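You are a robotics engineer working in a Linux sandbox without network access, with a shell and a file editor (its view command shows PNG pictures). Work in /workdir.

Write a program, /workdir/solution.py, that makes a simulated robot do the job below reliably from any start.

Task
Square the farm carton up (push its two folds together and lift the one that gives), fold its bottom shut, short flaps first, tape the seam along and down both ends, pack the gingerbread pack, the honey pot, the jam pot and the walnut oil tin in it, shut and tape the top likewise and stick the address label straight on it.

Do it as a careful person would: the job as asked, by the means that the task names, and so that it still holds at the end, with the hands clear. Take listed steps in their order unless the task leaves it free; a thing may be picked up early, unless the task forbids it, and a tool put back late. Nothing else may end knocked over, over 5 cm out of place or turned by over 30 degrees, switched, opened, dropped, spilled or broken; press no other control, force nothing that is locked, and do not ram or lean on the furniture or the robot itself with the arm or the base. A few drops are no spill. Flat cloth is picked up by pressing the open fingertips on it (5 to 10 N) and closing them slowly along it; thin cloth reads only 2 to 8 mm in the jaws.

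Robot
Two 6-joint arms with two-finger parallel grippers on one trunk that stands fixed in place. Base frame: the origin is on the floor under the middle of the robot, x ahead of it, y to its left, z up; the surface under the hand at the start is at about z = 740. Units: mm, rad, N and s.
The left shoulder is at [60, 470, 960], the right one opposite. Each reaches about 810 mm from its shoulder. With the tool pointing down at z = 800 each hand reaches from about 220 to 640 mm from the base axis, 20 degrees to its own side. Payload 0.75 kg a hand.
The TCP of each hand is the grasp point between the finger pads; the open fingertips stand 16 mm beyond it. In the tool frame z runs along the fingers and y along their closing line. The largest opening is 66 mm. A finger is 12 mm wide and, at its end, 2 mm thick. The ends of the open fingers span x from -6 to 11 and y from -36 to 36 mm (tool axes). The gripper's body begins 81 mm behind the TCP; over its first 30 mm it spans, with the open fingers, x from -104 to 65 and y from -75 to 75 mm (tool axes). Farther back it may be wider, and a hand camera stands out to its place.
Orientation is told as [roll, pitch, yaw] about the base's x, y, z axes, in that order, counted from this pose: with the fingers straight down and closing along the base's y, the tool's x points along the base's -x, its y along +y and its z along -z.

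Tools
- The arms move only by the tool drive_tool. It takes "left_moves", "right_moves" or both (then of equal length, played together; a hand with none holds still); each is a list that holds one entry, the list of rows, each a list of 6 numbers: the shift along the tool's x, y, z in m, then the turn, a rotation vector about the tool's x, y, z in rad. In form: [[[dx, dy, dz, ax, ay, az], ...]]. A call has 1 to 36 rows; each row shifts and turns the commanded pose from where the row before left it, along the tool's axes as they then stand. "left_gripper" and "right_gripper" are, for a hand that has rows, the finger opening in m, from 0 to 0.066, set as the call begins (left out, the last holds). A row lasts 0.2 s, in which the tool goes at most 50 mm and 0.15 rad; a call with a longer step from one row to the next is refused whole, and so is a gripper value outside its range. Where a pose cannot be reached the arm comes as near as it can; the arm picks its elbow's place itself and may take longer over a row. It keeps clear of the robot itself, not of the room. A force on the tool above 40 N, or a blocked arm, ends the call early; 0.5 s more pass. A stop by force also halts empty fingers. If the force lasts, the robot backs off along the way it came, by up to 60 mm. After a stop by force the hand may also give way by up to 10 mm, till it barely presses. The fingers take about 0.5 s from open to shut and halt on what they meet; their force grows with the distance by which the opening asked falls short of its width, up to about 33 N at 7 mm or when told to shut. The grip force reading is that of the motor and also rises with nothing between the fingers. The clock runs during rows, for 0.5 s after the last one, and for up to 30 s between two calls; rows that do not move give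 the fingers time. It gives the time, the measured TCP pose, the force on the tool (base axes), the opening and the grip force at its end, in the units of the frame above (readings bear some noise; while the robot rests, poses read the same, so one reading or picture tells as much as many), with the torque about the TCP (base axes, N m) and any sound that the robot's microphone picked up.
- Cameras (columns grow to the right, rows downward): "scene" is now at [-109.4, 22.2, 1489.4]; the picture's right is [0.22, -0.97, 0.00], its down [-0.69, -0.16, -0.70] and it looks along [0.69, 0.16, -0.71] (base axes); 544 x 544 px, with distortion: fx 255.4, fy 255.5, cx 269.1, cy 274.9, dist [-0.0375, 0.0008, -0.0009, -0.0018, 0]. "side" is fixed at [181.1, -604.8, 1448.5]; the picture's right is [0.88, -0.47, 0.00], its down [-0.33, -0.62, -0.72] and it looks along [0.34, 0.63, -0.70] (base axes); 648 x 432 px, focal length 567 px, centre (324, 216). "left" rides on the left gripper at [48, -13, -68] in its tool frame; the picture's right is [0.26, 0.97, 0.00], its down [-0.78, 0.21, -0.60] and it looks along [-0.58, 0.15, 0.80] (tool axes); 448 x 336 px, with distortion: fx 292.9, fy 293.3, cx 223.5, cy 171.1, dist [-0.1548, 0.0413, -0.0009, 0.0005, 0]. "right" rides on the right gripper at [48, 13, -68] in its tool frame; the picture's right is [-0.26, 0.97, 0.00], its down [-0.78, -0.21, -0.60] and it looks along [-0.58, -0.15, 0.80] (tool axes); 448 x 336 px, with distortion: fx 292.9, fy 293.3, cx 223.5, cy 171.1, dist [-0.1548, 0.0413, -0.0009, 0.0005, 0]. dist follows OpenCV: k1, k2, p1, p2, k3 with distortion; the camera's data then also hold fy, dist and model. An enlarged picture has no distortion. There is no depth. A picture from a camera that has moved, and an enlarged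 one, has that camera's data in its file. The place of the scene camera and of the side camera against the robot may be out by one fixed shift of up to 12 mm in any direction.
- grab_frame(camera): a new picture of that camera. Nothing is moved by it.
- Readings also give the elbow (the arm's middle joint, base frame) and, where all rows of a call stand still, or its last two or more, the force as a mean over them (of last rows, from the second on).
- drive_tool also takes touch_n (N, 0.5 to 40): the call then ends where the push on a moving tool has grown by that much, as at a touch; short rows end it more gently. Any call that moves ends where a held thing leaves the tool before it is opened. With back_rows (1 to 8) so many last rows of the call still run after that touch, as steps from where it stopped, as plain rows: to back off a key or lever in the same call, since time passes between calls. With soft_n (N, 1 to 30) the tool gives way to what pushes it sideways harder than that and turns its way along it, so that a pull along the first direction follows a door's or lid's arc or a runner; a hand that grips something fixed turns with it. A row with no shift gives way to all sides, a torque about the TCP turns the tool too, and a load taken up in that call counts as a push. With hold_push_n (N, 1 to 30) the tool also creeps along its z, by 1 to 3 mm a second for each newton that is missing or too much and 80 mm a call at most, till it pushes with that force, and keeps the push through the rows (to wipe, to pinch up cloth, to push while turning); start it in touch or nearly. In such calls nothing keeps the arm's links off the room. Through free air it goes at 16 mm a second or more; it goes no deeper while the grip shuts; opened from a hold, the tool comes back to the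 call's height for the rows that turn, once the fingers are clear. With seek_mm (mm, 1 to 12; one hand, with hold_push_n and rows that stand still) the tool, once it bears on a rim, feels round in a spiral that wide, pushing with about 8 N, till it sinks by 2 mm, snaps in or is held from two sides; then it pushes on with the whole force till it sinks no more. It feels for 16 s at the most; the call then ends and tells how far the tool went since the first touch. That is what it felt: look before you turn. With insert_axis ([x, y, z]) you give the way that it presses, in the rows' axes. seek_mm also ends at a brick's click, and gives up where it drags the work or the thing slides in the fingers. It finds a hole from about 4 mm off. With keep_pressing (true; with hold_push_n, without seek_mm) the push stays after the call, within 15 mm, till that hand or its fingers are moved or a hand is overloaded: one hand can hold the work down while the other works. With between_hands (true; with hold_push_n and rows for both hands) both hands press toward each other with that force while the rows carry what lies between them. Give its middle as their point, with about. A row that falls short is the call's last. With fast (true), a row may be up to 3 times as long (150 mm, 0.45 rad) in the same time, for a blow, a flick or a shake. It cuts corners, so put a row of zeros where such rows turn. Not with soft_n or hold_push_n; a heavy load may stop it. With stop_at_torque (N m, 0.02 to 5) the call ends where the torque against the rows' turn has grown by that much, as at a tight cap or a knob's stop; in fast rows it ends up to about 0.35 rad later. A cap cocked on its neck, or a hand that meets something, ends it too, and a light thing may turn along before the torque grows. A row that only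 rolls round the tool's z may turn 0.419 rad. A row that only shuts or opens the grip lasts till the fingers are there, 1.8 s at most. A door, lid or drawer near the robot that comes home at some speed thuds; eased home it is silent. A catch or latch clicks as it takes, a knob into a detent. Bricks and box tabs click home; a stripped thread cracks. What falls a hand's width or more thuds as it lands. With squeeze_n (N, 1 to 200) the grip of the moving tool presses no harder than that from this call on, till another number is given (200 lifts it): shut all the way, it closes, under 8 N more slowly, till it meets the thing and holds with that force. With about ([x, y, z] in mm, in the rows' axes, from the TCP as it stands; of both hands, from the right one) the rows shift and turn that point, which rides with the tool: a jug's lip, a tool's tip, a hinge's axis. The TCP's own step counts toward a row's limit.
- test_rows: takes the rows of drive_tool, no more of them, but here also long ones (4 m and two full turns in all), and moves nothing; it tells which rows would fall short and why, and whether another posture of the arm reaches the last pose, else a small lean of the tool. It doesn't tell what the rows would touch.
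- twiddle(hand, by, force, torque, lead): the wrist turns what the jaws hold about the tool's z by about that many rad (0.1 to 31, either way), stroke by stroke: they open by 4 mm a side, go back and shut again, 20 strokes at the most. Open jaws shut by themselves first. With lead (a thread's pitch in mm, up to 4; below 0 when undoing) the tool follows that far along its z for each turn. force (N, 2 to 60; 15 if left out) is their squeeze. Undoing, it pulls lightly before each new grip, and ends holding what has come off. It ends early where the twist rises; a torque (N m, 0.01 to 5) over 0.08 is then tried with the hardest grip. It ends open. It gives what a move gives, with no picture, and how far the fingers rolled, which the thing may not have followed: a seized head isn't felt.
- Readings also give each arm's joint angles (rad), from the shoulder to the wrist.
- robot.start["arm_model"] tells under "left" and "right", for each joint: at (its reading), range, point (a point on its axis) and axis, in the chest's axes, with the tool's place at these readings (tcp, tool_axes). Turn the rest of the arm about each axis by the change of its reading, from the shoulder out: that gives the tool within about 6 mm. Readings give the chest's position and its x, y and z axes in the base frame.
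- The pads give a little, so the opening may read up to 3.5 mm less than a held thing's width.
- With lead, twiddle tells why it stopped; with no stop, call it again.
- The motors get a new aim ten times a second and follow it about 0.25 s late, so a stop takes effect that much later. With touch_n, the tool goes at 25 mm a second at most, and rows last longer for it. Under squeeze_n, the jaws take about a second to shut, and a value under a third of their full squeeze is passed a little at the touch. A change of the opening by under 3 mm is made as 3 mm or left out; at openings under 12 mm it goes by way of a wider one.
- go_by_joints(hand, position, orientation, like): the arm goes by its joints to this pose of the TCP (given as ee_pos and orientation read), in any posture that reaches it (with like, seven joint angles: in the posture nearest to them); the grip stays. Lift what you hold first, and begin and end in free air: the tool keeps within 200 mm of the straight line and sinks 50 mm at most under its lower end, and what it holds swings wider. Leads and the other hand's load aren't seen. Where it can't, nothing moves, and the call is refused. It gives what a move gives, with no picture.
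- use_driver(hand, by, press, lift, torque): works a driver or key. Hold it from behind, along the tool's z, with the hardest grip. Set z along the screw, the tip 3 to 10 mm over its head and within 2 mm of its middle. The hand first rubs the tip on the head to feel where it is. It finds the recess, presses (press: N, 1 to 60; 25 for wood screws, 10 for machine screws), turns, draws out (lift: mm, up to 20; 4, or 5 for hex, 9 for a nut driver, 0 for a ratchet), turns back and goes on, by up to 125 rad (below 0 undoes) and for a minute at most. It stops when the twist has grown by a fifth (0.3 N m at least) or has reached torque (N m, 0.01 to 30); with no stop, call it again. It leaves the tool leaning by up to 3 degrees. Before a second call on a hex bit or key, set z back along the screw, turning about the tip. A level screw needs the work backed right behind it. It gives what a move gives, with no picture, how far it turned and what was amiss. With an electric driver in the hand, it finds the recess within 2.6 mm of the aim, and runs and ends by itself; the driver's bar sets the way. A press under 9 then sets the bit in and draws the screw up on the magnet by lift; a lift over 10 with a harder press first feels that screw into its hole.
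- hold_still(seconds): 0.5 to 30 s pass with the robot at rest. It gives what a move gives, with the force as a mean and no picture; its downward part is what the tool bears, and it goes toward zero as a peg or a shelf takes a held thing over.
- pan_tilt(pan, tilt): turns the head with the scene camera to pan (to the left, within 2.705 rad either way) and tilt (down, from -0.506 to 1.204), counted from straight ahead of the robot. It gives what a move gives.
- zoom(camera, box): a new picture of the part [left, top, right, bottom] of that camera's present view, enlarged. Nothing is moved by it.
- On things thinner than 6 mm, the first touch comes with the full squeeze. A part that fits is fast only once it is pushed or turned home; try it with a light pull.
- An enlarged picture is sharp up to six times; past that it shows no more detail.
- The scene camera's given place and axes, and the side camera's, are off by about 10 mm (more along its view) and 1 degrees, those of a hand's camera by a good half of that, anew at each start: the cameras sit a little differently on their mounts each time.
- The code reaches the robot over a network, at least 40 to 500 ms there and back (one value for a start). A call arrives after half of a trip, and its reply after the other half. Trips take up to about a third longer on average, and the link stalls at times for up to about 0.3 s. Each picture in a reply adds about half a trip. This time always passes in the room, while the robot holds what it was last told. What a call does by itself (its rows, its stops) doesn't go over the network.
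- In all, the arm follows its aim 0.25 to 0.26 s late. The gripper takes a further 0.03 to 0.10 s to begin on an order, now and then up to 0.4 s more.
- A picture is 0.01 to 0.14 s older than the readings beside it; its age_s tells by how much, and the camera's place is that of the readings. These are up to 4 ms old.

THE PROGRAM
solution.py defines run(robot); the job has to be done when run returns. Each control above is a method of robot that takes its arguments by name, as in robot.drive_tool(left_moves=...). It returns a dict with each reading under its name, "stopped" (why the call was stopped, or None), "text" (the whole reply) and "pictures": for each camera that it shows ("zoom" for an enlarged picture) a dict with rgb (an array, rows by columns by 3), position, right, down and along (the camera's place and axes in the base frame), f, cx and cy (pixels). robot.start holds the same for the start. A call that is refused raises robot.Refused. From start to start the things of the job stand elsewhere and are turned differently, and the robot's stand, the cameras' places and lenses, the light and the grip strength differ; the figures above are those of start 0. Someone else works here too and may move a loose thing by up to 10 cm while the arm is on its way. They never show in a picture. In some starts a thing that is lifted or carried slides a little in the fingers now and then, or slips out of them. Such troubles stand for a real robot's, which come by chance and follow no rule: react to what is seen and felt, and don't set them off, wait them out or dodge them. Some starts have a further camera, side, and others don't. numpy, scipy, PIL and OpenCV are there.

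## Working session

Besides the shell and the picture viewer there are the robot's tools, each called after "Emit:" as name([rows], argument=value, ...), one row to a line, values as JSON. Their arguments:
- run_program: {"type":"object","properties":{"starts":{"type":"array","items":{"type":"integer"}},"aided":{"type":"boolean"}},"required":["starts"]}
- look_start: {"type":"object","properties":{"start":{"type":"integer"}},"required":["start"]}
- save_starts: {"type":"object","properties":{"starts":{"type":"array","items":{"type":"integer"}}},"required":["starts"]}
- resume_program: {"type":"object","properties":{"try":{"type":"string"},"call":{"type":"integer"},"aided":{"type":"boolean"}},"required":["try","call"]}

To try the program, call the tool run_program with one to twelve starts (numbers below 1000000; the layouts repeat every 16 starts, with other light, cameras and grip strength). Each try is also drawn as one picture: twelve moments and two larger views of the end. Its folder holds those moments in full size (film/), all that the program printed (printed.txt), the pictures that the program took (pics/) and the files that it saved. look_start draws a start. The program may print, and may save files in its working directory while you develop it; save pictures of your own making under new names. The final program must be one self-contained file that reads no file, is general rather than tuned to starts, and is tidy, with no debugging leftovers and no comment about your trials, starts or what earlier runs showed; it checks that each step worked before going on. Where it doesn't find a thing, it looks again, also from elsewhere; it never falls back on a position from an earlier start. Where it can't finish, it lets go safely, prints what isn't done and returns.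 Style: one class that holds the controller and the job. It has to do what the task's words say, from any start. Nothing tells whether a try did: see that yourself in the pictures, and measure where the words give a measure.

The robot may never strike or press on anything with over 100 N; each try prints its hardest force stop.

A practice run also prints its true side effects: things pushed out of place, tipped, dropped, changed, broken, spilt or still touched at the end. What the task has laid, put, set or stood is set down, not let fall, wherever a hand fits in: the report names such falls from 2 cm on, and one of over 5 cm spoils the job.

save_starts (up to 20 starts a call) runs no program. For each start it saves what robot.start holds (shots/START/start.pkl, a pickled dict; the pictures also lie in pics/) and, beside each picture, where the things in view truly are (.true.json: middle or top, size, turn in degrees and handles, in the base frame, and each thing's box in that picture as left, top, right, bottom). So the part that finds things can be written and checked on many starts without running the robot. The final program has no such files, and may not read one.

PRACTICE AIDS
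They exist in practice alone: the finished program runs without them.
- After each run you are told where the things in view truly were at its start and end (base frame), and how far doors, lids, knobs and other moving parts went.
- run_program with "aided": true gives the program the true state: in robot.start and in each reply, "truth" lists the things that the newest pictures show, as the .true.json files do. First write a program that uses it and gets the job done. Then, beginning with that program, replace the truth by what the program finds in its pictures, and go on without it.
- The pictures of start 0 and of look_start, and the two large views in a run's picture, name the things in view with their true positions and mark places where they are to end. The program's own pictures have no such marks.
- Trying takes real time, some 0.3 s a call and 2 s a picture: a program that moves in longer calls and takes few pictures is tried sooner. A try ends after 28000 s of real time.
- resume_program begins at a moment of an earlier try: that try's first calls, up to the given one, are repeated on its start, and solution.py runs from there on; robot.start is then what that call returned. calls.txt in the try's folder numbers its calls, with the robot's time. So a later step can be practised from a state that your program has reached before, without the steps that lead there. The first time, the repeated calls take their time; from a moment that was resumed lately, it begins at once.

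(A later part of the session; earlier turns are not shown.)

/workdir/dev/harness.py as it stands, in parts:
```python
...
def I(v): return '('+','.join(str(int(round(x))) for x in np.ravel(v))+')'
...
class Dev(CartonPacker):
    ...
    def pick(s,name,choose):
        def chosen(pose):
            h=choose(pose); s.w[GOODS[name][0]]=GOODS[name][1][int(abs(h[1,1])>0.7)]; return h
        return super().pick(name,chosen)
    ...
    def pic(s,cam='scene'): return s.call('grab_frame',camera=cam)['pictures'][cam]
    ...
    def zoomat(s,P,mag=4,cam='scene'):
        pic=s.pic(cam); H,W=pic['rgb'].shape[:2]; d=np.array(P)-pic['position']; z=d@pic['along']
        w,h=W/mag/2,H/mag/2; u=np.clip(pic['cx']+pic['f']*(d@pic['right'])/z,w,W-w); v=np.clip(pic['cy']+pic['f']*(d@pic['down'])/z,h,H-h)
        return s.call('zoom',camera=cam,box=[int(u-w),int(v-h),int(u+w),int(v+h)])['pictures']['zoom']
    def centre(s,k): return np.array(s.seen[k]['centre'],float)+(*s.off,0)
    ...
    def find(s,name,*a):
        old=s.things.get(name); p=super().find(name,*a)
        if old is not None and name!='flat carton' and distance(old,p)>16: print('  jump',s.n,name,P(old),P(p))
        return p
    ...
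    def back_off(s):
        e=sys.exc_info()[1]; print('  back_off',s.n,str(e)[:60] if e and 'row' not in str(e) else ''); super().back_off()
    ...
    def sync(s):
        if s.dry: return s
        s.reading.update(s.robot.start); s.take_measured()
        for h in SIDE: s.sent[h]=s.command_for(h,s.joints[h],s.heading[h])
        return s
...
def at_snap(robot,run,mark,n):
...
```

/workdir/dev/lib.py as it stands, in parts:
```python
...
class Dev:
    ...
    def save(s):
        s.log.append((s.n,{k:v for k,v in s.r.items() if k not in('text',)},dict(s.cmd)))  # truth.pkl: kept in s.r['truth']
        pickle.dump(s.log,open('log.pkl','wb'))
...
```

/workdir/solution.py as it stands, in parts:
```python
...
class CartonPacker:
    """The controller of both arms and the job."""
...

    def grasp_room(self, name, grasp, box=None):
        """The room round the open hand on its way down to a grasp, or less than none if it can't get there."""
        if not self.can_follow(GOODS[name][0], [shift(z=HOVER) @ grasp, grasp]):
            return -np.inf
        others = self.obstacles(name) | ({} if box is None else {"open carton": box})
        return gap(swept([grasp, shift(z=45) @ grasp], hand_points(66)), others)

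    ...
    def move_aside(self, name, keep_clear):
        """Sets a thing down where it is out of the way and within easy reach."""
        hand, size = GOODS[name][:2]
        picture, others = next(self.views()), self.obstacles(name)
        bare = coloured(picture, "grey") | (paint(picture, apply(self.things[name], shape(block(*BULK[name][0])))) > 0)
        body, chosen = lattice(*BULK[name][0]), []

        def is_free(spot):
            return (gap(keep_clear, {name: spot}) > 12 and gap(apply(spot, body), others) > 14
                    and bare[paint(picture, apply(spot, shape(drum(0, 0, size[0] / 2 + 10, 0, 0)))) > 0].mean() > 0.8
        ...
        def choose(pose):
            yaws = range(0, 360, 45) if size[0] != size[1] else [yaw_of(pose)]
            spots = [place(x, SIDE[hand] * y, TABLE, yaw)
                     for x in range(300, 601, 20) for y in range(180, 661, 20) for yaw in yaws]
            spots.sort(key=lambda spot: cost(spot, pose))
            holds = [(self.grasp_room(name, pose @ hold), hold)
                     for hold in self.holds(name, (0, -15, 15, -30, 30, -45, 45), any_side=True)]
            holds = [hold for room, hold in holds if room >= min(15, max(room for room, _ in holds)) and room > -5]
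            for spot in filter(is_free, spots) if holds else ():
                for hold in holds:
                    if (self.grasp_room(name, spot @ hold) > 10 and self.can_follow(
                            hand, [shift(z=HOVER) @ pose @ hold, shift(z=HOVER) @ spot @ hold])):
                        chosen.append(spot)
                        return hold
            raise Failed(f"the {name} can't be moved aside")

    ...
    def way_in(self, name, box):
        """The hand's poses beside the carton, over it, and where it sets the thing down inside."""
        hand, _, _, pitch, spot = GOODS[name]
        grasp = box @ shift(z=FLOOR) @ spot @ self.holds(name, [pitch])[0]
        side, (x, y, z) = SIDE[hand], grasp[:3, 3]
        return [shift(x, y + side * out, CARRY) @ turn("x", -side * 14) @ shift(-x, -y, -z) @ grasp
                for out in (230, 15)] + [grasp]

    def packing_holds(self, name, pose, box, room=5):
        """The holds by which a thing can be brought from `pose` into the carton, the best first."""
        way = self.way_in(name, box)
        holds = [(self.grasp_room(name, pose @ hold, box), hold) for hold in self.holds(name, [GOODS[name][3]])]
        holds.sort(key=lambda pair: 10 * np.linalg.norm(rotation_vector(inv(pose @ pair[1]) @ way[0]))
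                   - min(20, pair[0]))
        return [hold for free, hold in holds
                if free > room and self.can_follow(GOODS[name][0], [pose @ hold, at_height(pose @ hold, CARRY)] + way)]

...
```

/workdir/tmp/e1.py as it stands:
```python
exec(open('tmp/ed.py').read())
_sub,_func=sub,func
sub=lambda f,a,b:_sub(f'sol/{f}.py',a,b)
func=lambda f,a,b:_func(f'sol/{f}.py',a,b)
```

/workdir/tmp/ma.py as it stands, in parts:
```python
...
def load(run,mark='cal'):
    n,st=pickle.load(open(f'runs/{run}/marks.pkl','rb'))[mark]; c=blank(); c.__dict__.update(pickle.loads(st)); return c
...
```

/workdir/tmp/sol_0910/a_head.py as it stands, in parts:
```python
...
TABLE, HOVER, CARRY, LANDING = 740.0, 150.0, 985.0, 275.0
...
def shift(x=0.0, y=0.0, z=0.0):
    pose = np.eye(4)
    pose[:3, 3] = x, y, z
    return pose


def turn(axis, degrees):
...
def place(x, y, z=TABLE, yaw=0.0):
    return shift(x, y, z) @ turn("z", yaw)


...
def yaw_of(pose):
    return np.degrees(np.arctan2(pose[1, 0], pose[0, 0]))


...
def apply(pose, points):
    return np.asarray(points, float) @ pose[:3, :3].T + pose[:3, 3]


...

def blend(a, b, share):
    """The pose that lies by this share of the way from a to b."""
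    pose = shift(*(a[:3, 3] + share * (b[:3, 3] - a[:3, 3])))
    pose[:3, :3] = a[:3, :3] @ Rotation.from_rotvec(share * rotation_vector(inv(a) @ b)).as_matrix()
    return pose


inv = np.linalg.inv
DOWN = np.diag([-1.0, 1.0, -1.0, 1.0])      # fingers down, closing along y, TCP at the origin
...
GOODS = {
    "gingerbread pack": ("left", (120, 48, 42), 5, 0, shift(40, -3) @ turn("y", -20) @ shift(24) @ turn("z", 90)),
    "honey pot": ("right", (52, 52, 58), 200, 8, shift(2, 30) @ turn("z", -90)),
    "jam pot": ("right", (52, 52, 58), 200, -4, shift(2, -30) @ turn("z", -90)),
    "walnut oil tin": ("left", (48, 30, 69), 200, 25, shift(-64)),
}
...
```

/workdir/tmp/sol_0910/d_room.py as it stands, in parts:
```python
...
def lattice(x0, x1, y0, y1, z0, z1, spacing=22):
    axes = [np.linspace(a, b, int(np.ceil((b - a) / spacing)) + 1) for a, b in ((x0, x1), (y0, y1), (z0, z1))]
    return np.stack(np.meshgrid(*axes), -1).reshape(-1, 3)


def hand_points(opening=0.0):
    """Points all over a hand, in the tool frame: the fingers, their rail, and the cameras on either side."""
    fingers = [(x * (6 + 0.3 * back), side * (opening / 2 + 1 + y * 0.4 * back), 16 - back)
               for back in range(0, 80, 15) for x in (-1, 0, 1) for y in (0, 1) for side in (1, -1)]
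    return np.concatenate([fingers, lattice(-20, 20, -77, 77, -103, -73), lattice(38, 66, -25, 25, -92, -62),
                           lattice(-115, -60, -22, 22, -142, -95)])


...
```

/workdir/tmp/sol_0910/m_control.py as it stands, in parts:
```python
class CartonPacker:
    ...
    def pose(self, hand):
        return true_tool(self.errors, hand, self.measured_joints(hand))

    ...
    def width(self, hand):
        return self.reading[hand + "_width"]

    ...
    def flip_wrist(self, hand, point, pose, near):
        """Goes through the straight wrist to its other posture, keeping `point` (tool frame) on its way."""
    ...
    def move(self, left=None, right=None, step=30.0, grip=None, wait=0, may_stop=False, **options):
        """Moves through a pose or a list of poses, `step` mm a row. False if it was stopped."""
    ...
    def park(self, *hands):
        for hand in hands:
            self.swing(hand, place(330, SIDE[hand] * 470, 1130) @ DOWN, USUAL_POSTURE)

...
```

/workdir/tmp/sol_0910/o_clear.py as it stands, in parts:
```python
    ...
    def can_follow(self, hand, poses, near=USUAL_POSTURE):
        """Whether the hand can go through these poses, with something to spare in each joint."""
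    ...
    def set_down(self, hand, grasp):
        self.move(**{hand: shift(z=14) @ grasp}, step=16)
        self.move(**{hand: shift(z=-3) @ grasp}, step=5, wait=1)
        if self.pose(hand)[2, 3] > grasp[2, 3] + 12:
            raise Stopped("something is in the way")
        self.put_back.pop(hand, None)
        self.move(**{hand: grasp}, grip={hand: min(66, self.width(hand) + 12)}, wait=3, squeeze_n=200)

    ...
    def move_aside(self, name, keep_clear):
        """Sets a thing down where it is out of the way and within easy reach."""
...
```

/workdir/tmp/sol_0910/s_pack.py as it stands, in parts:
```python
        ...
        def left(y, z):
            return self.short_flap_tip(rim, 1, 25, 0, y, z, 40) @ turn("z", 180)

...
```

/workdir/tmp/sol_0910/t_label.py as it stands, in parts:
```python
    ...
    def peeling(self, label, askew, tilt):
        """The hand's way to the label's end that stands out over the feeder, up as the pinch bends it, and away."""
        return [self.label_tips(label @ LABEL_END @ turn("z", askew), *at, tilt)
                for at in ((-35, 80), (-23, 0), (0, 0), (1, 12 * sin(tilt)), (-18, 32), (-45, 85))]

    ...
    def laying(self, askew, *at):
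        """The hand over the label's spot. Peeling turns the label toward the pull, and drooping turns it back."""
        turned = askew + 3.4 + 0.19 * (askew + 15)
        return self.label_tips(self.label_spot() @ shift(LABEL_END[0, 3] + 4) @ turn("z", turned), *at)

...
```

View /workdir/tmp/m.png

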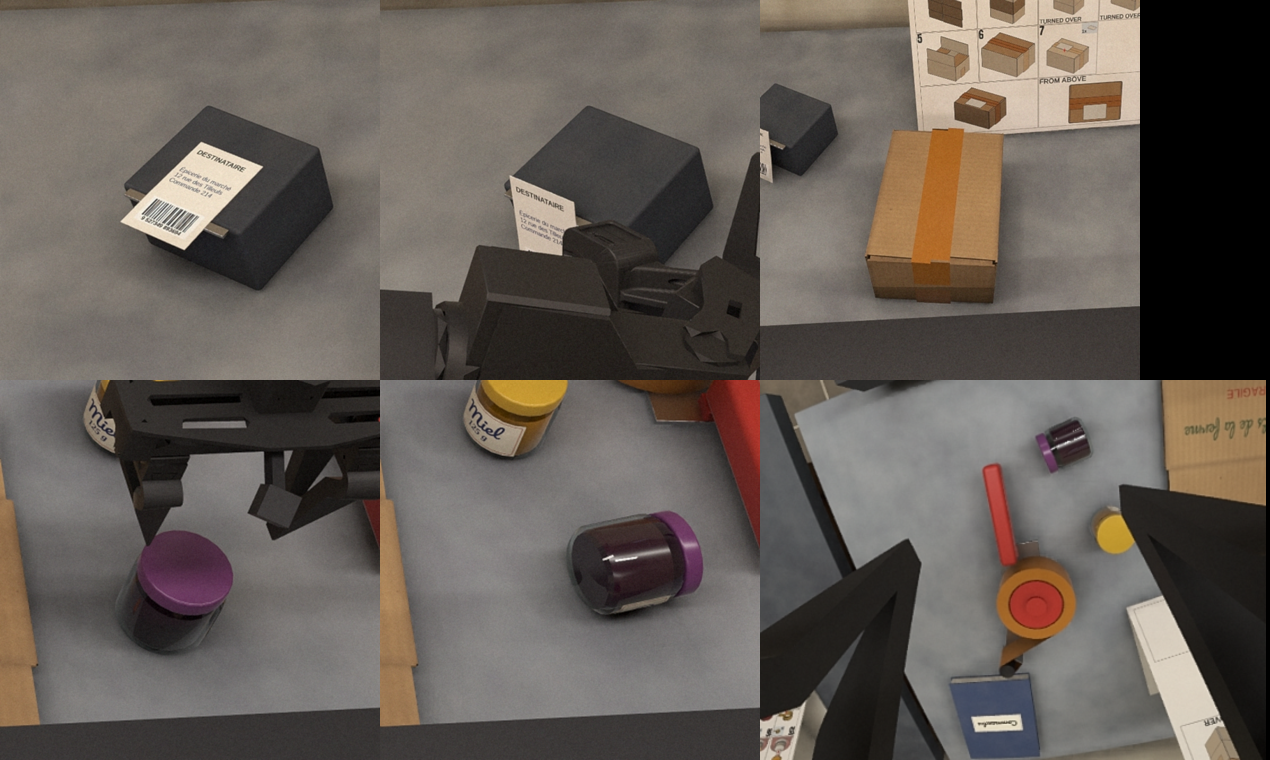

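```bash
cd /workdir && dev/b 11 <<'E'
@safely
def run(robot):
    d=at_snap(robot,'158_start107','taped2',508)
    if d.dry: return
    way=d.peeling(d.things['label'],-15,30)
    def look():
        tip=apply(d.pose('left'),(0,0,16)); d.zoomat((500,280,840),4.5,'side'); t=d.seen.get('address label'); print(I(tip),t and (I(t['centre']),t['tilt']),d.width('left'))
    look()
    for k in (1,2,3):
        d.move(left=blend(way[4],way[5],k/3),step=12); look()
E
```

```text
dry ok
```

Emit:
resume_program(try="158_start107", call=508, aided=true)

```text
start 107: the program ran to its end; ended at 893 s after 11 calls; force stops 0; side effects: fp label is still touched; picture: runs/159_start107/film.png
truly, at the start (base frame, mm): gingerbread pack middle [387.0, 260.0, 761.0], turned 153.0 degrees; farm carton inside top [262.0, 49.0, 823.0], turned -99.0 degrees; honey pot middle [315.0, -330.0, 769.0], turned -44.0 degrees; jam pot middle [462.0, -335.0, 769.0], turned -163.0 degrees; walnut oil tin middle [571.0, 112.0, 774.0], turned 166.0 degrees; address label middle [525.0, 265.0, 815.0], turned -120.0 degrees; farm carton back wall middle [287.0, -117.0, 751.0], turned to 178.0 degrees (shut 90.0, open 0.0); farm carton left wall middle [315.0, 71.0, 748.0], turned to 2.0 degrees (shut 90.0, open 0.0); farm carton back bottom flap middle [191.0, -102.0, 751.0], turned to 0.0 degrees (shut 90.0, open 0.0); farm carton back top flap middle [382.0, -131.0, 751.0], turned to 0.0 degrees (shut 90.0, open 0.0); farm carton left bottom flap middle [224.0, 85.0, 748.0], turned to 0.0 degrees (shut 90.0, open 0.0); farm carton left top flap middle [407.0, 57.0, 748.0], turned to 0.0 degrees (shut 90.0, open 0.0); farm carton front bottom flap middle [216.0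, 56.0, 742.0], turned to 0.0 degrees (shut 90.0, open 0.0); farm carton front top flap middle [406.0, 27.0, 742.0], turned to 0.0 degrees (shut 90.0, open 0.0); label feeder middle [553.0, 248.0, 777.0], turned -120.0 degrees
truly, at the end (base frame, mm): farm carton middle [345.0, -88.0, 797.0], turned 172.0 degrees; gingerbread pack middle [413.0, -19.0, 768.0], turned 81.0 degrees; walnut oil tin middle [291.0, 3.0, 782.0], turned 172.0 degrees; address label middle [485.0, 305.0, 875.0], turned -124.0 degrees; label feeder middle [553.0, 248.0, 777.0], turned -120.0 degrees; farm carton back top flap middle [357.0, 34.0, 853.0], turned to 90.3 degrees (shut 90.0, open 0.0); farm carton left top flap middle [424.0, -19.0, 849.0], turned to 90.0 degrees (shut 90.0, open 0.0); farm carton right top flap middle [283.0, 5.0, 849.0], turned to 90.0 degrees (shut 90.0, open 0.0); red tape gun middle [365.0, -472.0, 769.0], turned -9.0 degrees; farm carton left wall middle [464.0, -23.0, 797.0], turned to 87.8 degrees (shut 90.0, open 0.0); farm carton front top flap middle [351.0, -48.0, 853.0], turned to 90.1 degrees (shut 90.0, open 0.0); farm carton right wall middle [243.0, 9.0, 797.0], turned to 87.8 degrees (shut 90.0, open 0.0)
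truly, parts that move: farm carton back wall turns from 90 (shut) to 0 (open) degrees: 178 at the start, 46.1 to 178 on the way, 92.2 at the end; farm carton left wall turns from 90 (shut) to 0 (open) degrees: 2 at the start, 2 to 133.9 on the way, 87.8 at the end; farm carton back bottom flap turns from 90 (shut) to 0 (open) degrees: 0 at the start, -10.5 to 90.3 on the way, 90 at the end; farm carton back top flap turns from 90 (shut) to 0 (open) degrees: 0 at the start, -96.6 to 90.3 on the way, 90.3 at the end; farm carton left bottom flap turns from 90 (shut) to 0 (open) degrees: 0 at the start, 0 to 115.2 on the way, 89.7 at the end; farm carton left top flap turns from 90 (shut) to 0 (open) degrees: 0 at the start, 0 to 112.5 on the way, 90 at the end; farm carton front bottom flap turns from 90 (shut) to 0 (open) degrees: 0 at the start, -8.6 to 90.3 on the way, 90 at the end; farm carton front top flap turns from 90 (shut) to 0 (open) degrees: 0 at the start, -99.1 to 90.3 on the way, 90.1 at the end
(471,298,845) ('(508,280,836)', 22) 0.3
(466,306,863) ('(499,290,844)', 33) 0.3
(459,312,879) ('(490,299,857)', 39) 0.3
(453,318,897) ('(485,305,875)', 39) 0.3
```

```bash
cd /workdir && grep -n "^509\|^510\|^511" runs/158_start107/calls.txt; dev/b 11 <<'E'
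@safely
def run(robot):
    d=at_snap(robot,'158_start107','taped2',509)
    if d.dry: return
    def look():
        p=d.pose('left'); tip=apply(p,(0,0,16)); d.pic('side'); t=d.seen.get('address label'); print(I(tip),'z',p[:3,2].round(2),'y',p[:3,1].round(2),t and (I(t['centre']),t['yaw'],t['tilt'],t['foot_top_z']),d.width('left'))
    mv=d.move
    def move(left=None,**k):
        for i in range(0,10,2): mv(left=left[i:i+2],**k); look()
        mv(left=left[10:],**k); look()
    d.move=move; look()
    d.flip_wrist("left", (0, 0, 16), d.laying(-15, 16, 105), None)
E
```

```text
509:509 890.3 s drive_tool
510:510 895.0 s drive_tool
511:511 895.0 s zoom
dry ok
```

Emit:
resume_program(try="158_start107", call=509, aided=true)

```text
start 107: the program ran to its end; ended at 899 s after 13 calls; force stops 0; side effects: fp label is still touched; picture: runs/160_start107/film.png
truly, at the start (base frame, mm): gingerbread pack middle [387.0, 260.0, 761.0], turned 153.0 degrees; farm carton inside top [262.0, 49.0, 823.0], turned -99.0 degrees; honey pot middle [315.0, -330.0, 769.0], turned -44.0 degrees; jam pot middle [462.0, -335.0, 769.0], turned -163.0 degrees; walnut oil tin middle [571.0, 112.0, 774.0], turned 166.0 degrees; address label middle [525.0, 265.0, 815.0], turned -120.0 degrees; farm carton back wall middle [287.0, -117.0, 751.0], turned to 178.0 degrees (shut 90.0, open 0.0); farm carton left wall middle [315.0, 71.0, 748.0], turned to 2.0 degrees (shut 90.0, open 0.0); farm carton back bottom flap middle [191.0, -102.0, 751.0], turned to 0.0 degrees (shut 90.0, open 0.0); farm carton back top flap middle [382.0, -131.0, 751.0], turned to 0.0 degrees (shut 90.0, open 0.0); farm carton left bottom flap middle [224.0, 85.0, 748.0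], turned to 0.0 degrees (shut 90.0, open 0.0); farm carton left top flap middle [407.0, 57.0, 748.0], turned to 0.0 degrees (shut 90.0, open 0.0); farm carton front bottom flap middle [216.0, 56.0, 742.0], turned to 0.0 degrees (shut 90.0, open 0.0); farm carton front top flap middle [406.0, 27.0, 742.0], turned to 0.0 degrees (shut 90.0, open 0.0); label feeder middle [553.0, 248.0, 777.0], turned -120.0 degrees
truly, at the end (base frame, mm): farm carton middle [345.0, -88.0, 797.0], turned 172.0 degrees; address label middle [368.0, 29.0, 936.0], turned -98.0 degrees; farm carton back top flap middle [357.0, 34.0, 853.0], turned to 90.3 degrees (shut 90.0, open 0.0); farm carton right top flap middle [283.0, 5.0, 849.0], turned to 90.0 degrees (shut 90.0, open 0.0); farm carton front top flap middle [351.0, -48.0, 853.0], turned to 90.1 degrees (shut 90.0, open 0.0); farm carton left top flap middle [424.0, -19.0, 849.0], turned to 90.0 degrees (shut 90.0, open 0.0); farm carton right wall middle [243.0, 9.0, 797.0], turned to 87.8 degrees (shut 90.0, open 0.0); farm carton left wall middle [464.0, -23.0, 797.0], turned to 87.8 degrees (shut 90.0, open 0.0); red tape gun middle [365.0, -472.0, 769.0], turned -9.0 degrees; label feeder middle [553.0, 248.0, 777.0], turned -120.0 degrees; leaflet middle [651.0, -180.0, 873.0], turned -87.0 degrees
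truly, parts that move: farm carton back wall turns from 90 (shut) to 0 (open) degrees: 178 at the start, 178 to 178 on the way, 178 at the end; farm carton left wall turns from 90 (shut) to 0 (open) degrees: 2 at the start, 2 to 87.8 on the way, 87.8 at the end; farm carton back bottom flap turns from 90 (shut) to 0 (open) degrees: 0 at the start, 0 to 0 on the way, 0 at the end; farm carton back top flap turns from 90 (shut) to 0 (open) degrees: 0 at the start, 0 to 90.3 on the way, 90.3 at the end; farm carton left bottom flap turns from 90 (shut) to 0 (open) degrees: 0 at the start, 0 to 0 on the way, 0 at the end; farm carton left top flap turns from 90 (shut) to 0 (open) degrees: 0 at the start, 0 to 90 on the way, 90 at the end; farm carton front bottom flap turns from 90 (shut) to 0 (open) degrees: 0 at the start, 0 to 0 on the way, 0 at the end; farm carton front top flap turns from 90 (shut) to 0 (open) degrees: 0 at the start, 0 to 90.1 on the way, 90.1 at the end
(454,318,897) z [ 0.61 -0.6  -0.51] y [-0.36  0.36 -0.86] ('(485,305,875)', -124.0, 39, [842.0, 908.0]) 0.3
(441,288,904) z [ 0.65 -0.62 -0.44] y [-0.32  0.31 -0.9 ] ('(474,273,885)', -123.0, 35, [855.0, 914.0]) 0.3
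(430,260,911) z [ 0.69 -0.61 -0.39] y [-0.28  0.28 -0.92] ('(464,245,893)', -121.0, 32, [866.0, 921.0]) 0.3
(417,230,918) z [ 0.72 -0.6  -0.35] y [-0.23  0.27 -0.93] ('(452,217,901)', -119.0, 31, [874.0, 928.0]) 0.3
(406,201,926) z [ 0.75 -0.58 -0.32] y [-0.19  0.27 -0.94] ('(443,189,911)', -117.0, 28, [886.0, 936.0]) 0.3
(395,173,929) z [ 0.78 -0.54 -0.3 ] y [-0.17  0.28 -0.95] ('(432,161,915)', -115.0, 27, [890.0, 940.0]) 0.3
(334,29,959) z [ 0.82 -0.29 -0.5 ] y [-0.47  0.17 -0.87] ('(368,29,936)', -98.0, 39, [903.0, 969.0]) 0.3
```

```bash
cd /workdir; grep -H "held thing left" runs/1[0-6]*/printed.txt | sed 's/printed.txt://; s/runs\///; s/: the held.*//; s/.*\(1[0-9][0-9]_start[0-9]*\).*#[0-9]* \(.*\) STOPPED/\1 \2/' | awk '{n=split($2,a,"/"); print $1, a[n-2]"/"a[n-1]"/"a[n], $4,$5,$6}' | column -c 170 | head -40; ls -d runs/1[0-6]*_start* | wc -l; sed -n 150,175p sol/o_clear.py; grep -n "def look\b" -A22 sol/n_calibrate.py sol/m_control.py sol/o_clear.py | cut -d- -f3- | head -40
```

```text
121

        hold = self.pick(name, choose)
        grasp = chosen[-1] @ hold
        try:
            self.move(**{hand: shift(z=HOVER) @ grasp})
            self.set_down(hand, grasp)
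            self.things[name] = chosen[-1]
            self.move(**{hand: [grasp @ shift(z=-26), shift(z=HOVER) @ grasp]}, step=22)
        except Stopped:
            self.back_off()
        self.park(hand)
        self.find(name)

    def work_points(self, flat, along):
        """The room needed to square the carton up at `flat`, with the hands at `along` on its folds."""
        hands = [self.fold_pose(flat @ shift(along), side, y, 0, lean)
                 for side, y, lean in ((1, 198, 43), (-1, -202, 32))]
        return np.concatenate([swept([flat, shift(z=68) @ flat], FLAT_POINTS), swept(hands, hand_points())])

    def plan_work(self, flat):
        """Where to square the carton up, clear of what has to stay put, and where to push on its folds."""
        fixed = self.obstacles(*GOODS)

        def cost(plan):
            goal, along = plan
            (x, y), points = goal[:2, 3], self.work_points(*plan)
sol/n_calibrate.py:4:    def look(self, centre, radius):
        """An enlarged picture of the scene camera round a point, its colours relative to the table's grey."""
        view = true_view(self.errors, self.scene)
        size = view["rgb"].shape[1::-1]
        half = min(int(radius * view["f"] / apply(inv(view["pose"]), centre)[2]), min(size) // 2)
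        u, v = np.clip(project(view, centre), half, np.subtract(size, half)).astype(int).tolist()
        picture = self.call("zoom", camera="scene", box=[u - half, v - half, u + half, v + half])["pictures"]["zoom"]
        colours = cv2.GaussianBlur(picture["rgb"].astype(np.float32), (0, 0), 0.7) / self.grey
        return true_view(self.errors, dict(picture, rgb=colours))

    def look_from_hand(self, hand, y):
        """The same from a hand's camera, held high over the table at `y`."""
        self.swing(hand, place(320, y, 1110) @ turn("y", 14) @ DOWN, USUAL_POSTURE)
        self.grip(**{hand: 66})
        height, width = self.call("grab_frame", camera=hand)["pictures"][hand]["rgb"].shape[:2]
        picture = self.call("zoom", camera=hand, box=[0, 0, width, height])["pictures"]["zoom"]
        correction = self.pose(hand) @ inv(arm_frames(hand, self.measured_joints(hand))[1])
        picture = dict(picture, pose=correction @ true_view(np.zeros_like(self.errors), picture)["pose"],
                       rgb=cv2.GaussianBlur(picture["rgb"].astype(np.float32), (0, 0), 0.7))
        self.park(hand)
        return dict(picture, rgb=picture["rgb"] / table_grey(picture))

    def aim_head(self):bash: column: command not found
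```

```bash
cd /workdir && grep -H "held thing left" runs/1[0-6]*/printed.txt | python -c "
import sys,re
print('; '.join(m.group(1)+' '+'/'.join(m.group(2).split('/')[-2:])+' r'+m.group(3)+m.group(4)[0] for l in sys.stdin for m in [re.search(r'runs/(\d+_start\d+).*#\d+ (\S+) STOPPED in row (\d+) \((\w+)',l)] if m).replace('_start',':'))"; sed -n 1,75p sol/b_see.py | grep -n "^def \|\"\"\"" | cut -c1-150
```

```text
107:14 pick/pick r4l; 110:16 pick/pick r5r; 110:16 take_gun/take_gun r4r; 110:16 take_gun/take_gun r4r; 110:20 tape/lay_tape r9l; 110:30 take_gun/take_gun r5r; 110:30 take_gun/take_gun r5r; 110:30 take_gun/take_gun r5r; 112:30 take_gun/take_gun r19r; 113:14 run/put_gun_back r4r; 115:20 pick/pick r5r; 115:30 take_gun/lift_gun r10r; 122:32 pick/pick r6r; 122:32 pick/pick r6l; 122:32 put_gun_back/lay_gun_down r7r; 122:41 put_gun_back/lay_gun_down r8r; 130:32 put_gun_back/lay_gun_down r9r; 135:32 lay_gun_down/lower_gun r7r; 136:41 lay_gun_down/lower_gun r12r; 141:48 pack_all/pack r24l; 157:98 pick/pick r5r; 157:98 pick/pick r5l; 158:107 pick/pick r6r; 158:110 pick/pick r7l; 158:111 pick/pick r7r
3:def project(picture, points):
8:def on_level(picture, pixels, z):
9:    """Where the rays through these pixels meet the height z."""
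16:def sample(image, pixels):
22:def table_grey(picture):
23:    """The commonest colour of the table, but for what the robot's dark parts hide."""
33:def prism(lower, upper):
34:    """The side faces between two rings of points."""
39:def rectangle(x0, x1, y0, y1, z):
43:def block(x0, x1, y0, y1, z0, z1):
47:def drum(x, y, radius, z0, z1):
51:def shape(*parts):
52:    """Convex parts, each given by its corners, as one array."""
56:def paint(picture, parts):
57:    """Where these convex parts cover the picture."""
64:def outline(picture, faces, spacing=5.0):
65:    """Points on the faces' outline in the picture: (corner, next corner, share between them), and the way out."""
```

```bash
cd /workdir && grep -n "def yaw_of" -A8 sol/a_head.py; grep -rn "def distance" -A3 sol/; sed -n 30,54p sol/d_room.py; python - <<'E'
exec(open('tmp/e1.py').read())
sub('o_clear','''    def grasp_room(self''','''    def righting_holds(self, name, pose):
        """Ways to hold a toppled thing, slanting from its top end, that clear the table also once it stands."""
        x, y, z = apply(pose, (0, 0, 0.6 * GOODS[name][1][2]))
        middle = place(x, y, max(z, TABLE + 21), np.degrees(np.arctan2(pose[1, 2], pose[0, 2])))
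        holds = [inv(pose) @ middle @ turn("y", pitch) @ turn("z", yaw) @ DOWN
                 for pitch in (45, 37, 53, 29) for yaw in (0, 180)]
        return [hold for hold in holds
                if all(apply(lay @ hold, hand_points(66))[:, 2].min() > TABLE + 4 for lay in (pose, place(0, 0)))]

    def grasp_room(self''')
sub('o_clear','''if size[0] != size[1] else [yaw_of(pose)]''','''if size[0] != size[1] or has_toppled(pose) else [yaw_of(pose)]''')
sub('o_clear','''            holds = [(self.grasp_room(name, pose @ hold), hold)
                     for hold in self.holds(name, (0, -15, 15, -30, 30, -45, 45), any_side=True)]
''','''            holds = (self.righting_holds(name, pose) if has_toppled(pose)
                     else self.holds(name, (0, -15, 15, -30, 30, -45, 45), any_side=True))
            holds = [(self.grasp_room(name, pose @ hold), hold) for hold in holds]
''')
sub('o_clear','''"""Sets a thing down where it is out of the way and within easy reach."""''','''"""Stands a thing where it is out of the way and within easy reach."""''')
sub('s_pack','''        way = self.way_in(name, box)
        holds =''','''        if has_toppled(pose):
            return []
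        way = self.way_in(name, box)
        holds =''')
sub('a_head','''def blend(a, b''','''def has_toppled(pose):
    return pose[2, 2] < 0.5


def blend(a, b''')
E
cat > tmp/t.py <<'E'
import sys,pickle; sys.path.insert(0,'/workdir')
from solution import *
class R: start={}
d=CartonPacker.__new__(CartonPacker); n,st=pickle.load(open('runs/158_start111/marks.pkl','rb'))['cal']; d.__dict__.update(pickle.loads(st))
d.things={k:v for k,v in d.things.items() if k in('platform',)}
for name,xy,h in (('jam pot',(305,-381),25),('jam pot',(450,-300),25),('jam pot',(560,-300),25),('walnut oil tin',(300,300),14),('walnut oil tin',(450,300),14),('walnut oil tin',(600,120),14)):
    out=[]
    for yaw in range(0,360,30):
        pose=place(*xy,TABLE+h,yaw)@turn('y',90)@turn('z',90)@shift(z=-30)
        hs=d.righting_holds(name,pose); out.append('%d/%d'%(sum(d.grasp_room(name,pose@x)>0 for x in hs),len(hs)))
    print(name,xy,*out)
E
dev/final; python tmp/t.py
```

```text
78:def yaw_of(pose):
79-    return np.degrees(np.arctan2(pose[1, 0], pose[0, 0]))
80-
81-
82-def wrap(degrees, period=360.0):
83-    return (degrees + period / 2) % period - period / 2
84-
85-
86-def sin(degrees):
sol/d_room.py:45:def distance(a, b):
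sol/d_room.py-46-    return np.linalg.norm(a[:3, 3] - b[:3, 3])
sol/d_room.py-47-
sol/d_room.py-48-
def gap(points, things):
    """How far the nearest of the points is from the things (name: pose); below 0 if it is inside."""
    nearest = np.inf
    for name, pose in things.items():
        blocks = np.array(BULK[name], float)
        local = apply(inv(pose), points).reshape(-1, 1, 3)
        beyond = np.maximum(blocks[:, ::2] - local, local - blocks[:, 1::2])
        nearest = min(nearest, (np.linalg.norm(beyond.clip(0), axis=2) + beyond.max(2).clip(None, 0)).min())
    return nearest


def swept(poses, points):
    return np.concatenate([apply(pose, points) for pose in poses])


def distance(a, b):
    return np.linalg.norm(a[:3, 3] - b[:3, 3])


FLAT_POINTS = lattice(-136, 136, -190, 190, 5, 5)

# More than enough to cover a hand (tool frame) and a forearm (frame of its roll joint) in a picture.
HAND_COVER = shape(block(-25, 25, -45, 45, -75, 16), block(-28, 28, -82, 82, -108, -68),
                   block(-120, 70, -30, 30, -150, -60), block(-42, 42, -42, 42, -240, -100))
FOREARM_COVER = shape(block(-42, 42, -42, 42, -330, 30))
1994 solution.py
jam pot (305, -381) 3/5 3/5 3/5 5/5 5/5 0/5 0/5 0/5 0/5 4/5 5/5 5/5
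jam pot (450, -300) 2/5 2/5 2/5 5/5 5/5 5/5 1/5 1/5 5/5 5/5 5/5 5/5
jam pot (560, -300) 0/5 0/5 0/5 1/5 5/5 5/5 3/5 1/5 5/5 5/5 1/5 0/5
walnut oil tin (300, 300) 5/6 6/6 6/6 5/6 0/6 0/6 0/6 1/6 6/6 6/6 3/6 3/6
walnut oil tin (450, 300) 3/6 5/6 6/6 6/6 6/6 2/6 0/6 6/6 6/6 6/6 3/6 2/6
walnut oil tin (600, 120) 0/6 0/6 0/6 0/6 6/6 3/6 6/6 0/6 0/6 0/6 0/6 0/6
```

```bash
cd /workdir && cat >> dev/harness.py <<'E'
def topple(d,name,yaw,flat=True):
    """Lays a standing thing on its side where it is; gives the pose, or None."""
    hand,size=GOODS[name][:2]; up=d.things[name]; h=(size[1] if flat else size[0])/2-1
    pose=place(*up[:2,3],TABLE+h,yaw)@turn('y',90)@turn('z',90*flat)@shift(z=-size[2]/2)
    for hold in d.righting_holds(name,pose):
        for t in range(0,360,30 if size[0]==size[1] else 180):
            a,b=up@turn('z',t)@hold,pose@hold
            if d.grasp_room(name,a,d.carton and d.carton.pose)>6 and d.grasp_room(name,b,d.carton and d.carton.pose)>6 and d.can_follow(hand,[shift(z=HOVER)@a,shift(z=HOVER)@b]):
                d.pick(name,lambda p:inv(p)@place(*p[:2,3],TABLE,yaw_of(up))@turn('z',t)@hold)
                d.move(**{hand:shift(z=HOVER)@b}); d.set_down(hand,shift(z=2)@b); d.move(**{hand:[b@shift(z=-26),shift(z=HOVER)@b]},step=22); d.park(hand)
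                return pose
E
dev/b 12 <<'E'
@safely
def run(robot):
    d=Dev(robot,'158_start108','over').sync(); d.verbose=0
    if d.dry: return
    d.things['open carton']=d.carton.pose
    keep=apply(d.carton.pose, lattice(-130, 130, -160, 160, 30, 30))
    for name,yaw,flat in [('honey pot',y,True) for y in (0,90,150,240,300)]+[('walnut oil tin',y,f) for y,f in ((20,True),(110,True),(250,True),(300,False),(60,False))]+[('jam pot',y,True) for y in (45,130,260,330)]:
      try:
        d.find(name); old=d.things[name]
        pose=topple(d,name,yaw,flat)
        if pose is None: print(name[:3],yaw,'no way'); continue
        p=d.look(old[:3,3],130); t=d.seen[name]; c=d.centre(name); o=d.look((430,-50,TABLE),720)
        pose=shift(*(c-apply(pose,(0,0,GOODS[name][1][2]/2)))[:2])@pose
        pickle.dump((name,pose,old,t,*[dict(q,rgb=q['rgb'].astype(np.float16)) for q in (p,o)]),open(f'lie_{d.n}.pkl','wb'))
        d.things[name]=pose; d.find=lambda n,*a:d.things[n]; d.lies_still=lambda n:True
        try: d.move_aside(name,keep)
        finally: del d.find,d.lies_still
        d.find(name); u=d.seen[name]; print(name[:3],yaw,I(c),t['tilt'],'->',d.n,I(u['centre']),u['tilt'])
      except Failed as e: print(name[:3],yaw,'failed',e); d.back_off()
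E
```

```text
dry ok
resume 158_start108 366
```

Emit:
resume_program(try="158_start108", call=366, aided=true)

```text
start 108: the program ran to its end; ended at 931 s after 218 calls; force stops 0; side effects: none; picture: runs/161_start108/film.png
truly, at the start (base frame, mm): farm carton middle [400.0, -40.0, 742.0], turned -90.0 degrees; gingerbread pack middle [360.0, 322.0, 761.0], turned -69.0 degrees; farm carton inside top [350.0, -40.0, 823.0], turned -90.0 degrees; honey pot middle [310.0, -380.0, 769.0], turned -90.0 degrees; jam pot middle [384.0, -382.0, 769.0], turned -62.0 degrees; walnut oil tin middle [252.0, 181.0, 774.0], turned 102.0 degrees; address label middle [498.0, 200.0, 815.0], turned -90.0 degrees; farm carton back wall middle [400.0, -200.0, 751.0], turned to 178.0 degrees (shut 90.0, open 0.0); farm carton back bottom flap middle [304.0, -200.0, 751.0], turned to 0.0 degrees (shut 90.0, open 0.0); farm carton left bottom flap middle [308.0, -10.0, 748.0], turned to 0.0 degrees (shut 90.0, open 0.0); farm carton left wall middle [400.0, -10.0, 748.0], turned to 2.0 degrees (shut 90.0, open 0.0); label feeder middle [531.0, 200.0, 777.0], turned -90.0 degrees; farm carton back top flap middle [496.0, -200.0, 751.0], turned to 0.0 degrees (shut 90.0, open 0.0); farm carton front bottom flap middle [304.0, -40.0, 742.0], turned to 0.0 degrees (shut 90.0, open 0.0); farm carton left top flap middle [492.0, -10.0, 748.0], turned to 0.0 degrees (shut 90.0, open 0.0); farm carton front top flap middle [496.0, -40.0, 742.0], turned to 0.0 degrees (shut 90.0, open 0.0)
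truly, at the end (base frame, mm): farm carton middle [342.0, -76.0, 797.0], turned 170.0 degrees; gingerbread pack middle [380.0, 320.0, 761.0], turned -90.0 degrees; farm carton inside top [356.0, 5.0, 748.0], turned 170.0 degrees; honey pot middle [367.0, -342.0, 769.0], turned 122.0 degrees; jam pot middle [439.0, -276.0, 769.0], turned 147.0 degrees; walnut oil tin middle [301.0, 261.0, 774.0], turned 90.0 degrees; address label middle [498.0, 200.0, 815.0], turned -90.0 degrees; red tape gun middle [431.0, -517.0, 769.0], turned 1.0 degrees
truly, parts that move: farm carton back wall turns from 90 (shut) to 0 (open) degrees: 178 at the start, 46.7 to 178 on the way, 89.7 at the end; farm carton back bottom flap turns from 90 (shut) to 0 (open) degrees: 0 at the start, -10.3 to 90.3 on the way, 90.1 at the end; farm carton left bottom flap turns from 90 (shut) to 0 (open) degrees: 0 at the start, 0 to 116.1 on the way, 89.8 at the end; farm carton left wall turns from 90 (shut) to 0 (open) degrees: 2 at the start, 2 to 133.3 on the way, 90.3 at the end; farm carton back top flap turns from 90 (shut) to 0 (open) degrees: 0 at the start, -3.2 to 14.9 on the way, 1.2 at the end; farm carton front bottom flap turns from 90 (shut) to 0 (open) degrees: 0 at the start, -9.1 to 90.3 on the way, 90.1 at the end; farm carton left top flap turns from 90 (shut) to 0 (open) degrees: 0 at the start, 0 to 0 on the way, 0 at the end; farm carton front top flap turns from 90 (shut) to 0 (open) degrees: 0 at the start, -1.6 to 9.6 on the way, 1 at the end
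hon 0 no way
  still 373 honey pot 0.19 6 False
  still 381 honey pot 0.23 7 False
  still 389 honey pot 0.21 6 False
hon 90 (439,-398,765) 90 -> 419 (366,-342,769) 0
hon 150 (363,-334,765) 90 -> 449 (366,-345,769) 0
  still 455 honey pot 0.11 4 False
  still 463 honey pot 0.11 4 False
  still 471 honey pot 0.09 5 False
hon 240 failed the right hand can't reach [ 361. -349.  781.]
  back_off 481 the right hand can't reach [ 361. -349.  781.]
hon 300 no way
wal 20 no way
wal 110 no way
wal 250 no way
wal 300 no way
wal 60 no way
jam 45 no way
jam 130 (566,-376,765) 90 -> 531 (466,-343,769) 0
jam 260 no way
  still 538 jam pot 0.39 0 False
  still 546 jam pot 0.41 0 False
  still 554 jam pot 0.38 0 False
jam 330 (467,-343,765) 90 -> 584 (439,-276,769) 0
```

```bash
cd /workdir; ls runs/161_start108/*.pkl | tr '\n' ' '; sed -n '/^47[0-9] /p;/^48[01] /p' runs/161_start108/calls.txt | tr '\n' ';'; python - <<'E'
import pickle,glob,numpy as np
from PIL import Image
ims=[]
for f in sorted(glob.glob('runs/161_start108/lie_*.pkl')):
    name,pose,old,t,p,o=pickle.load(open(f,'rb'))
    ims.append(Image.fromarray(np.uint8(np.clip(p['rgb'].astype(np.float32)*110,0,255))).resize((300,300)))
m=Image.new('RGB',(300*len(ims),300))
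for k,i in enumerate(ims): m.paste(i,(300*k,0))
m.save('tmp/m.png')
E
```

```text
runs/161_start108/forces.pkl runs/161_start108/lie_406.pkl runs/161_start108/lie_436.pkl runs/161_start108/lie_518.pkl runs/161_start108/lie_571.pkl runs/161_start108/marks.pkl 470 754.2 s zoom;471 754.4 s zoom;472 755.9 s drive_tool;473 757.7 s drive_tool;474 759.2 s go_by_joints;475 759.3 s zoom;476 761.0 s go_by_joints;477 762.4 s drive_tool;478 764.0 s drive_tool;479 766.2 s drive_tool;480 768.4 s drive_tool;481 772.4 s drive_tool;
```

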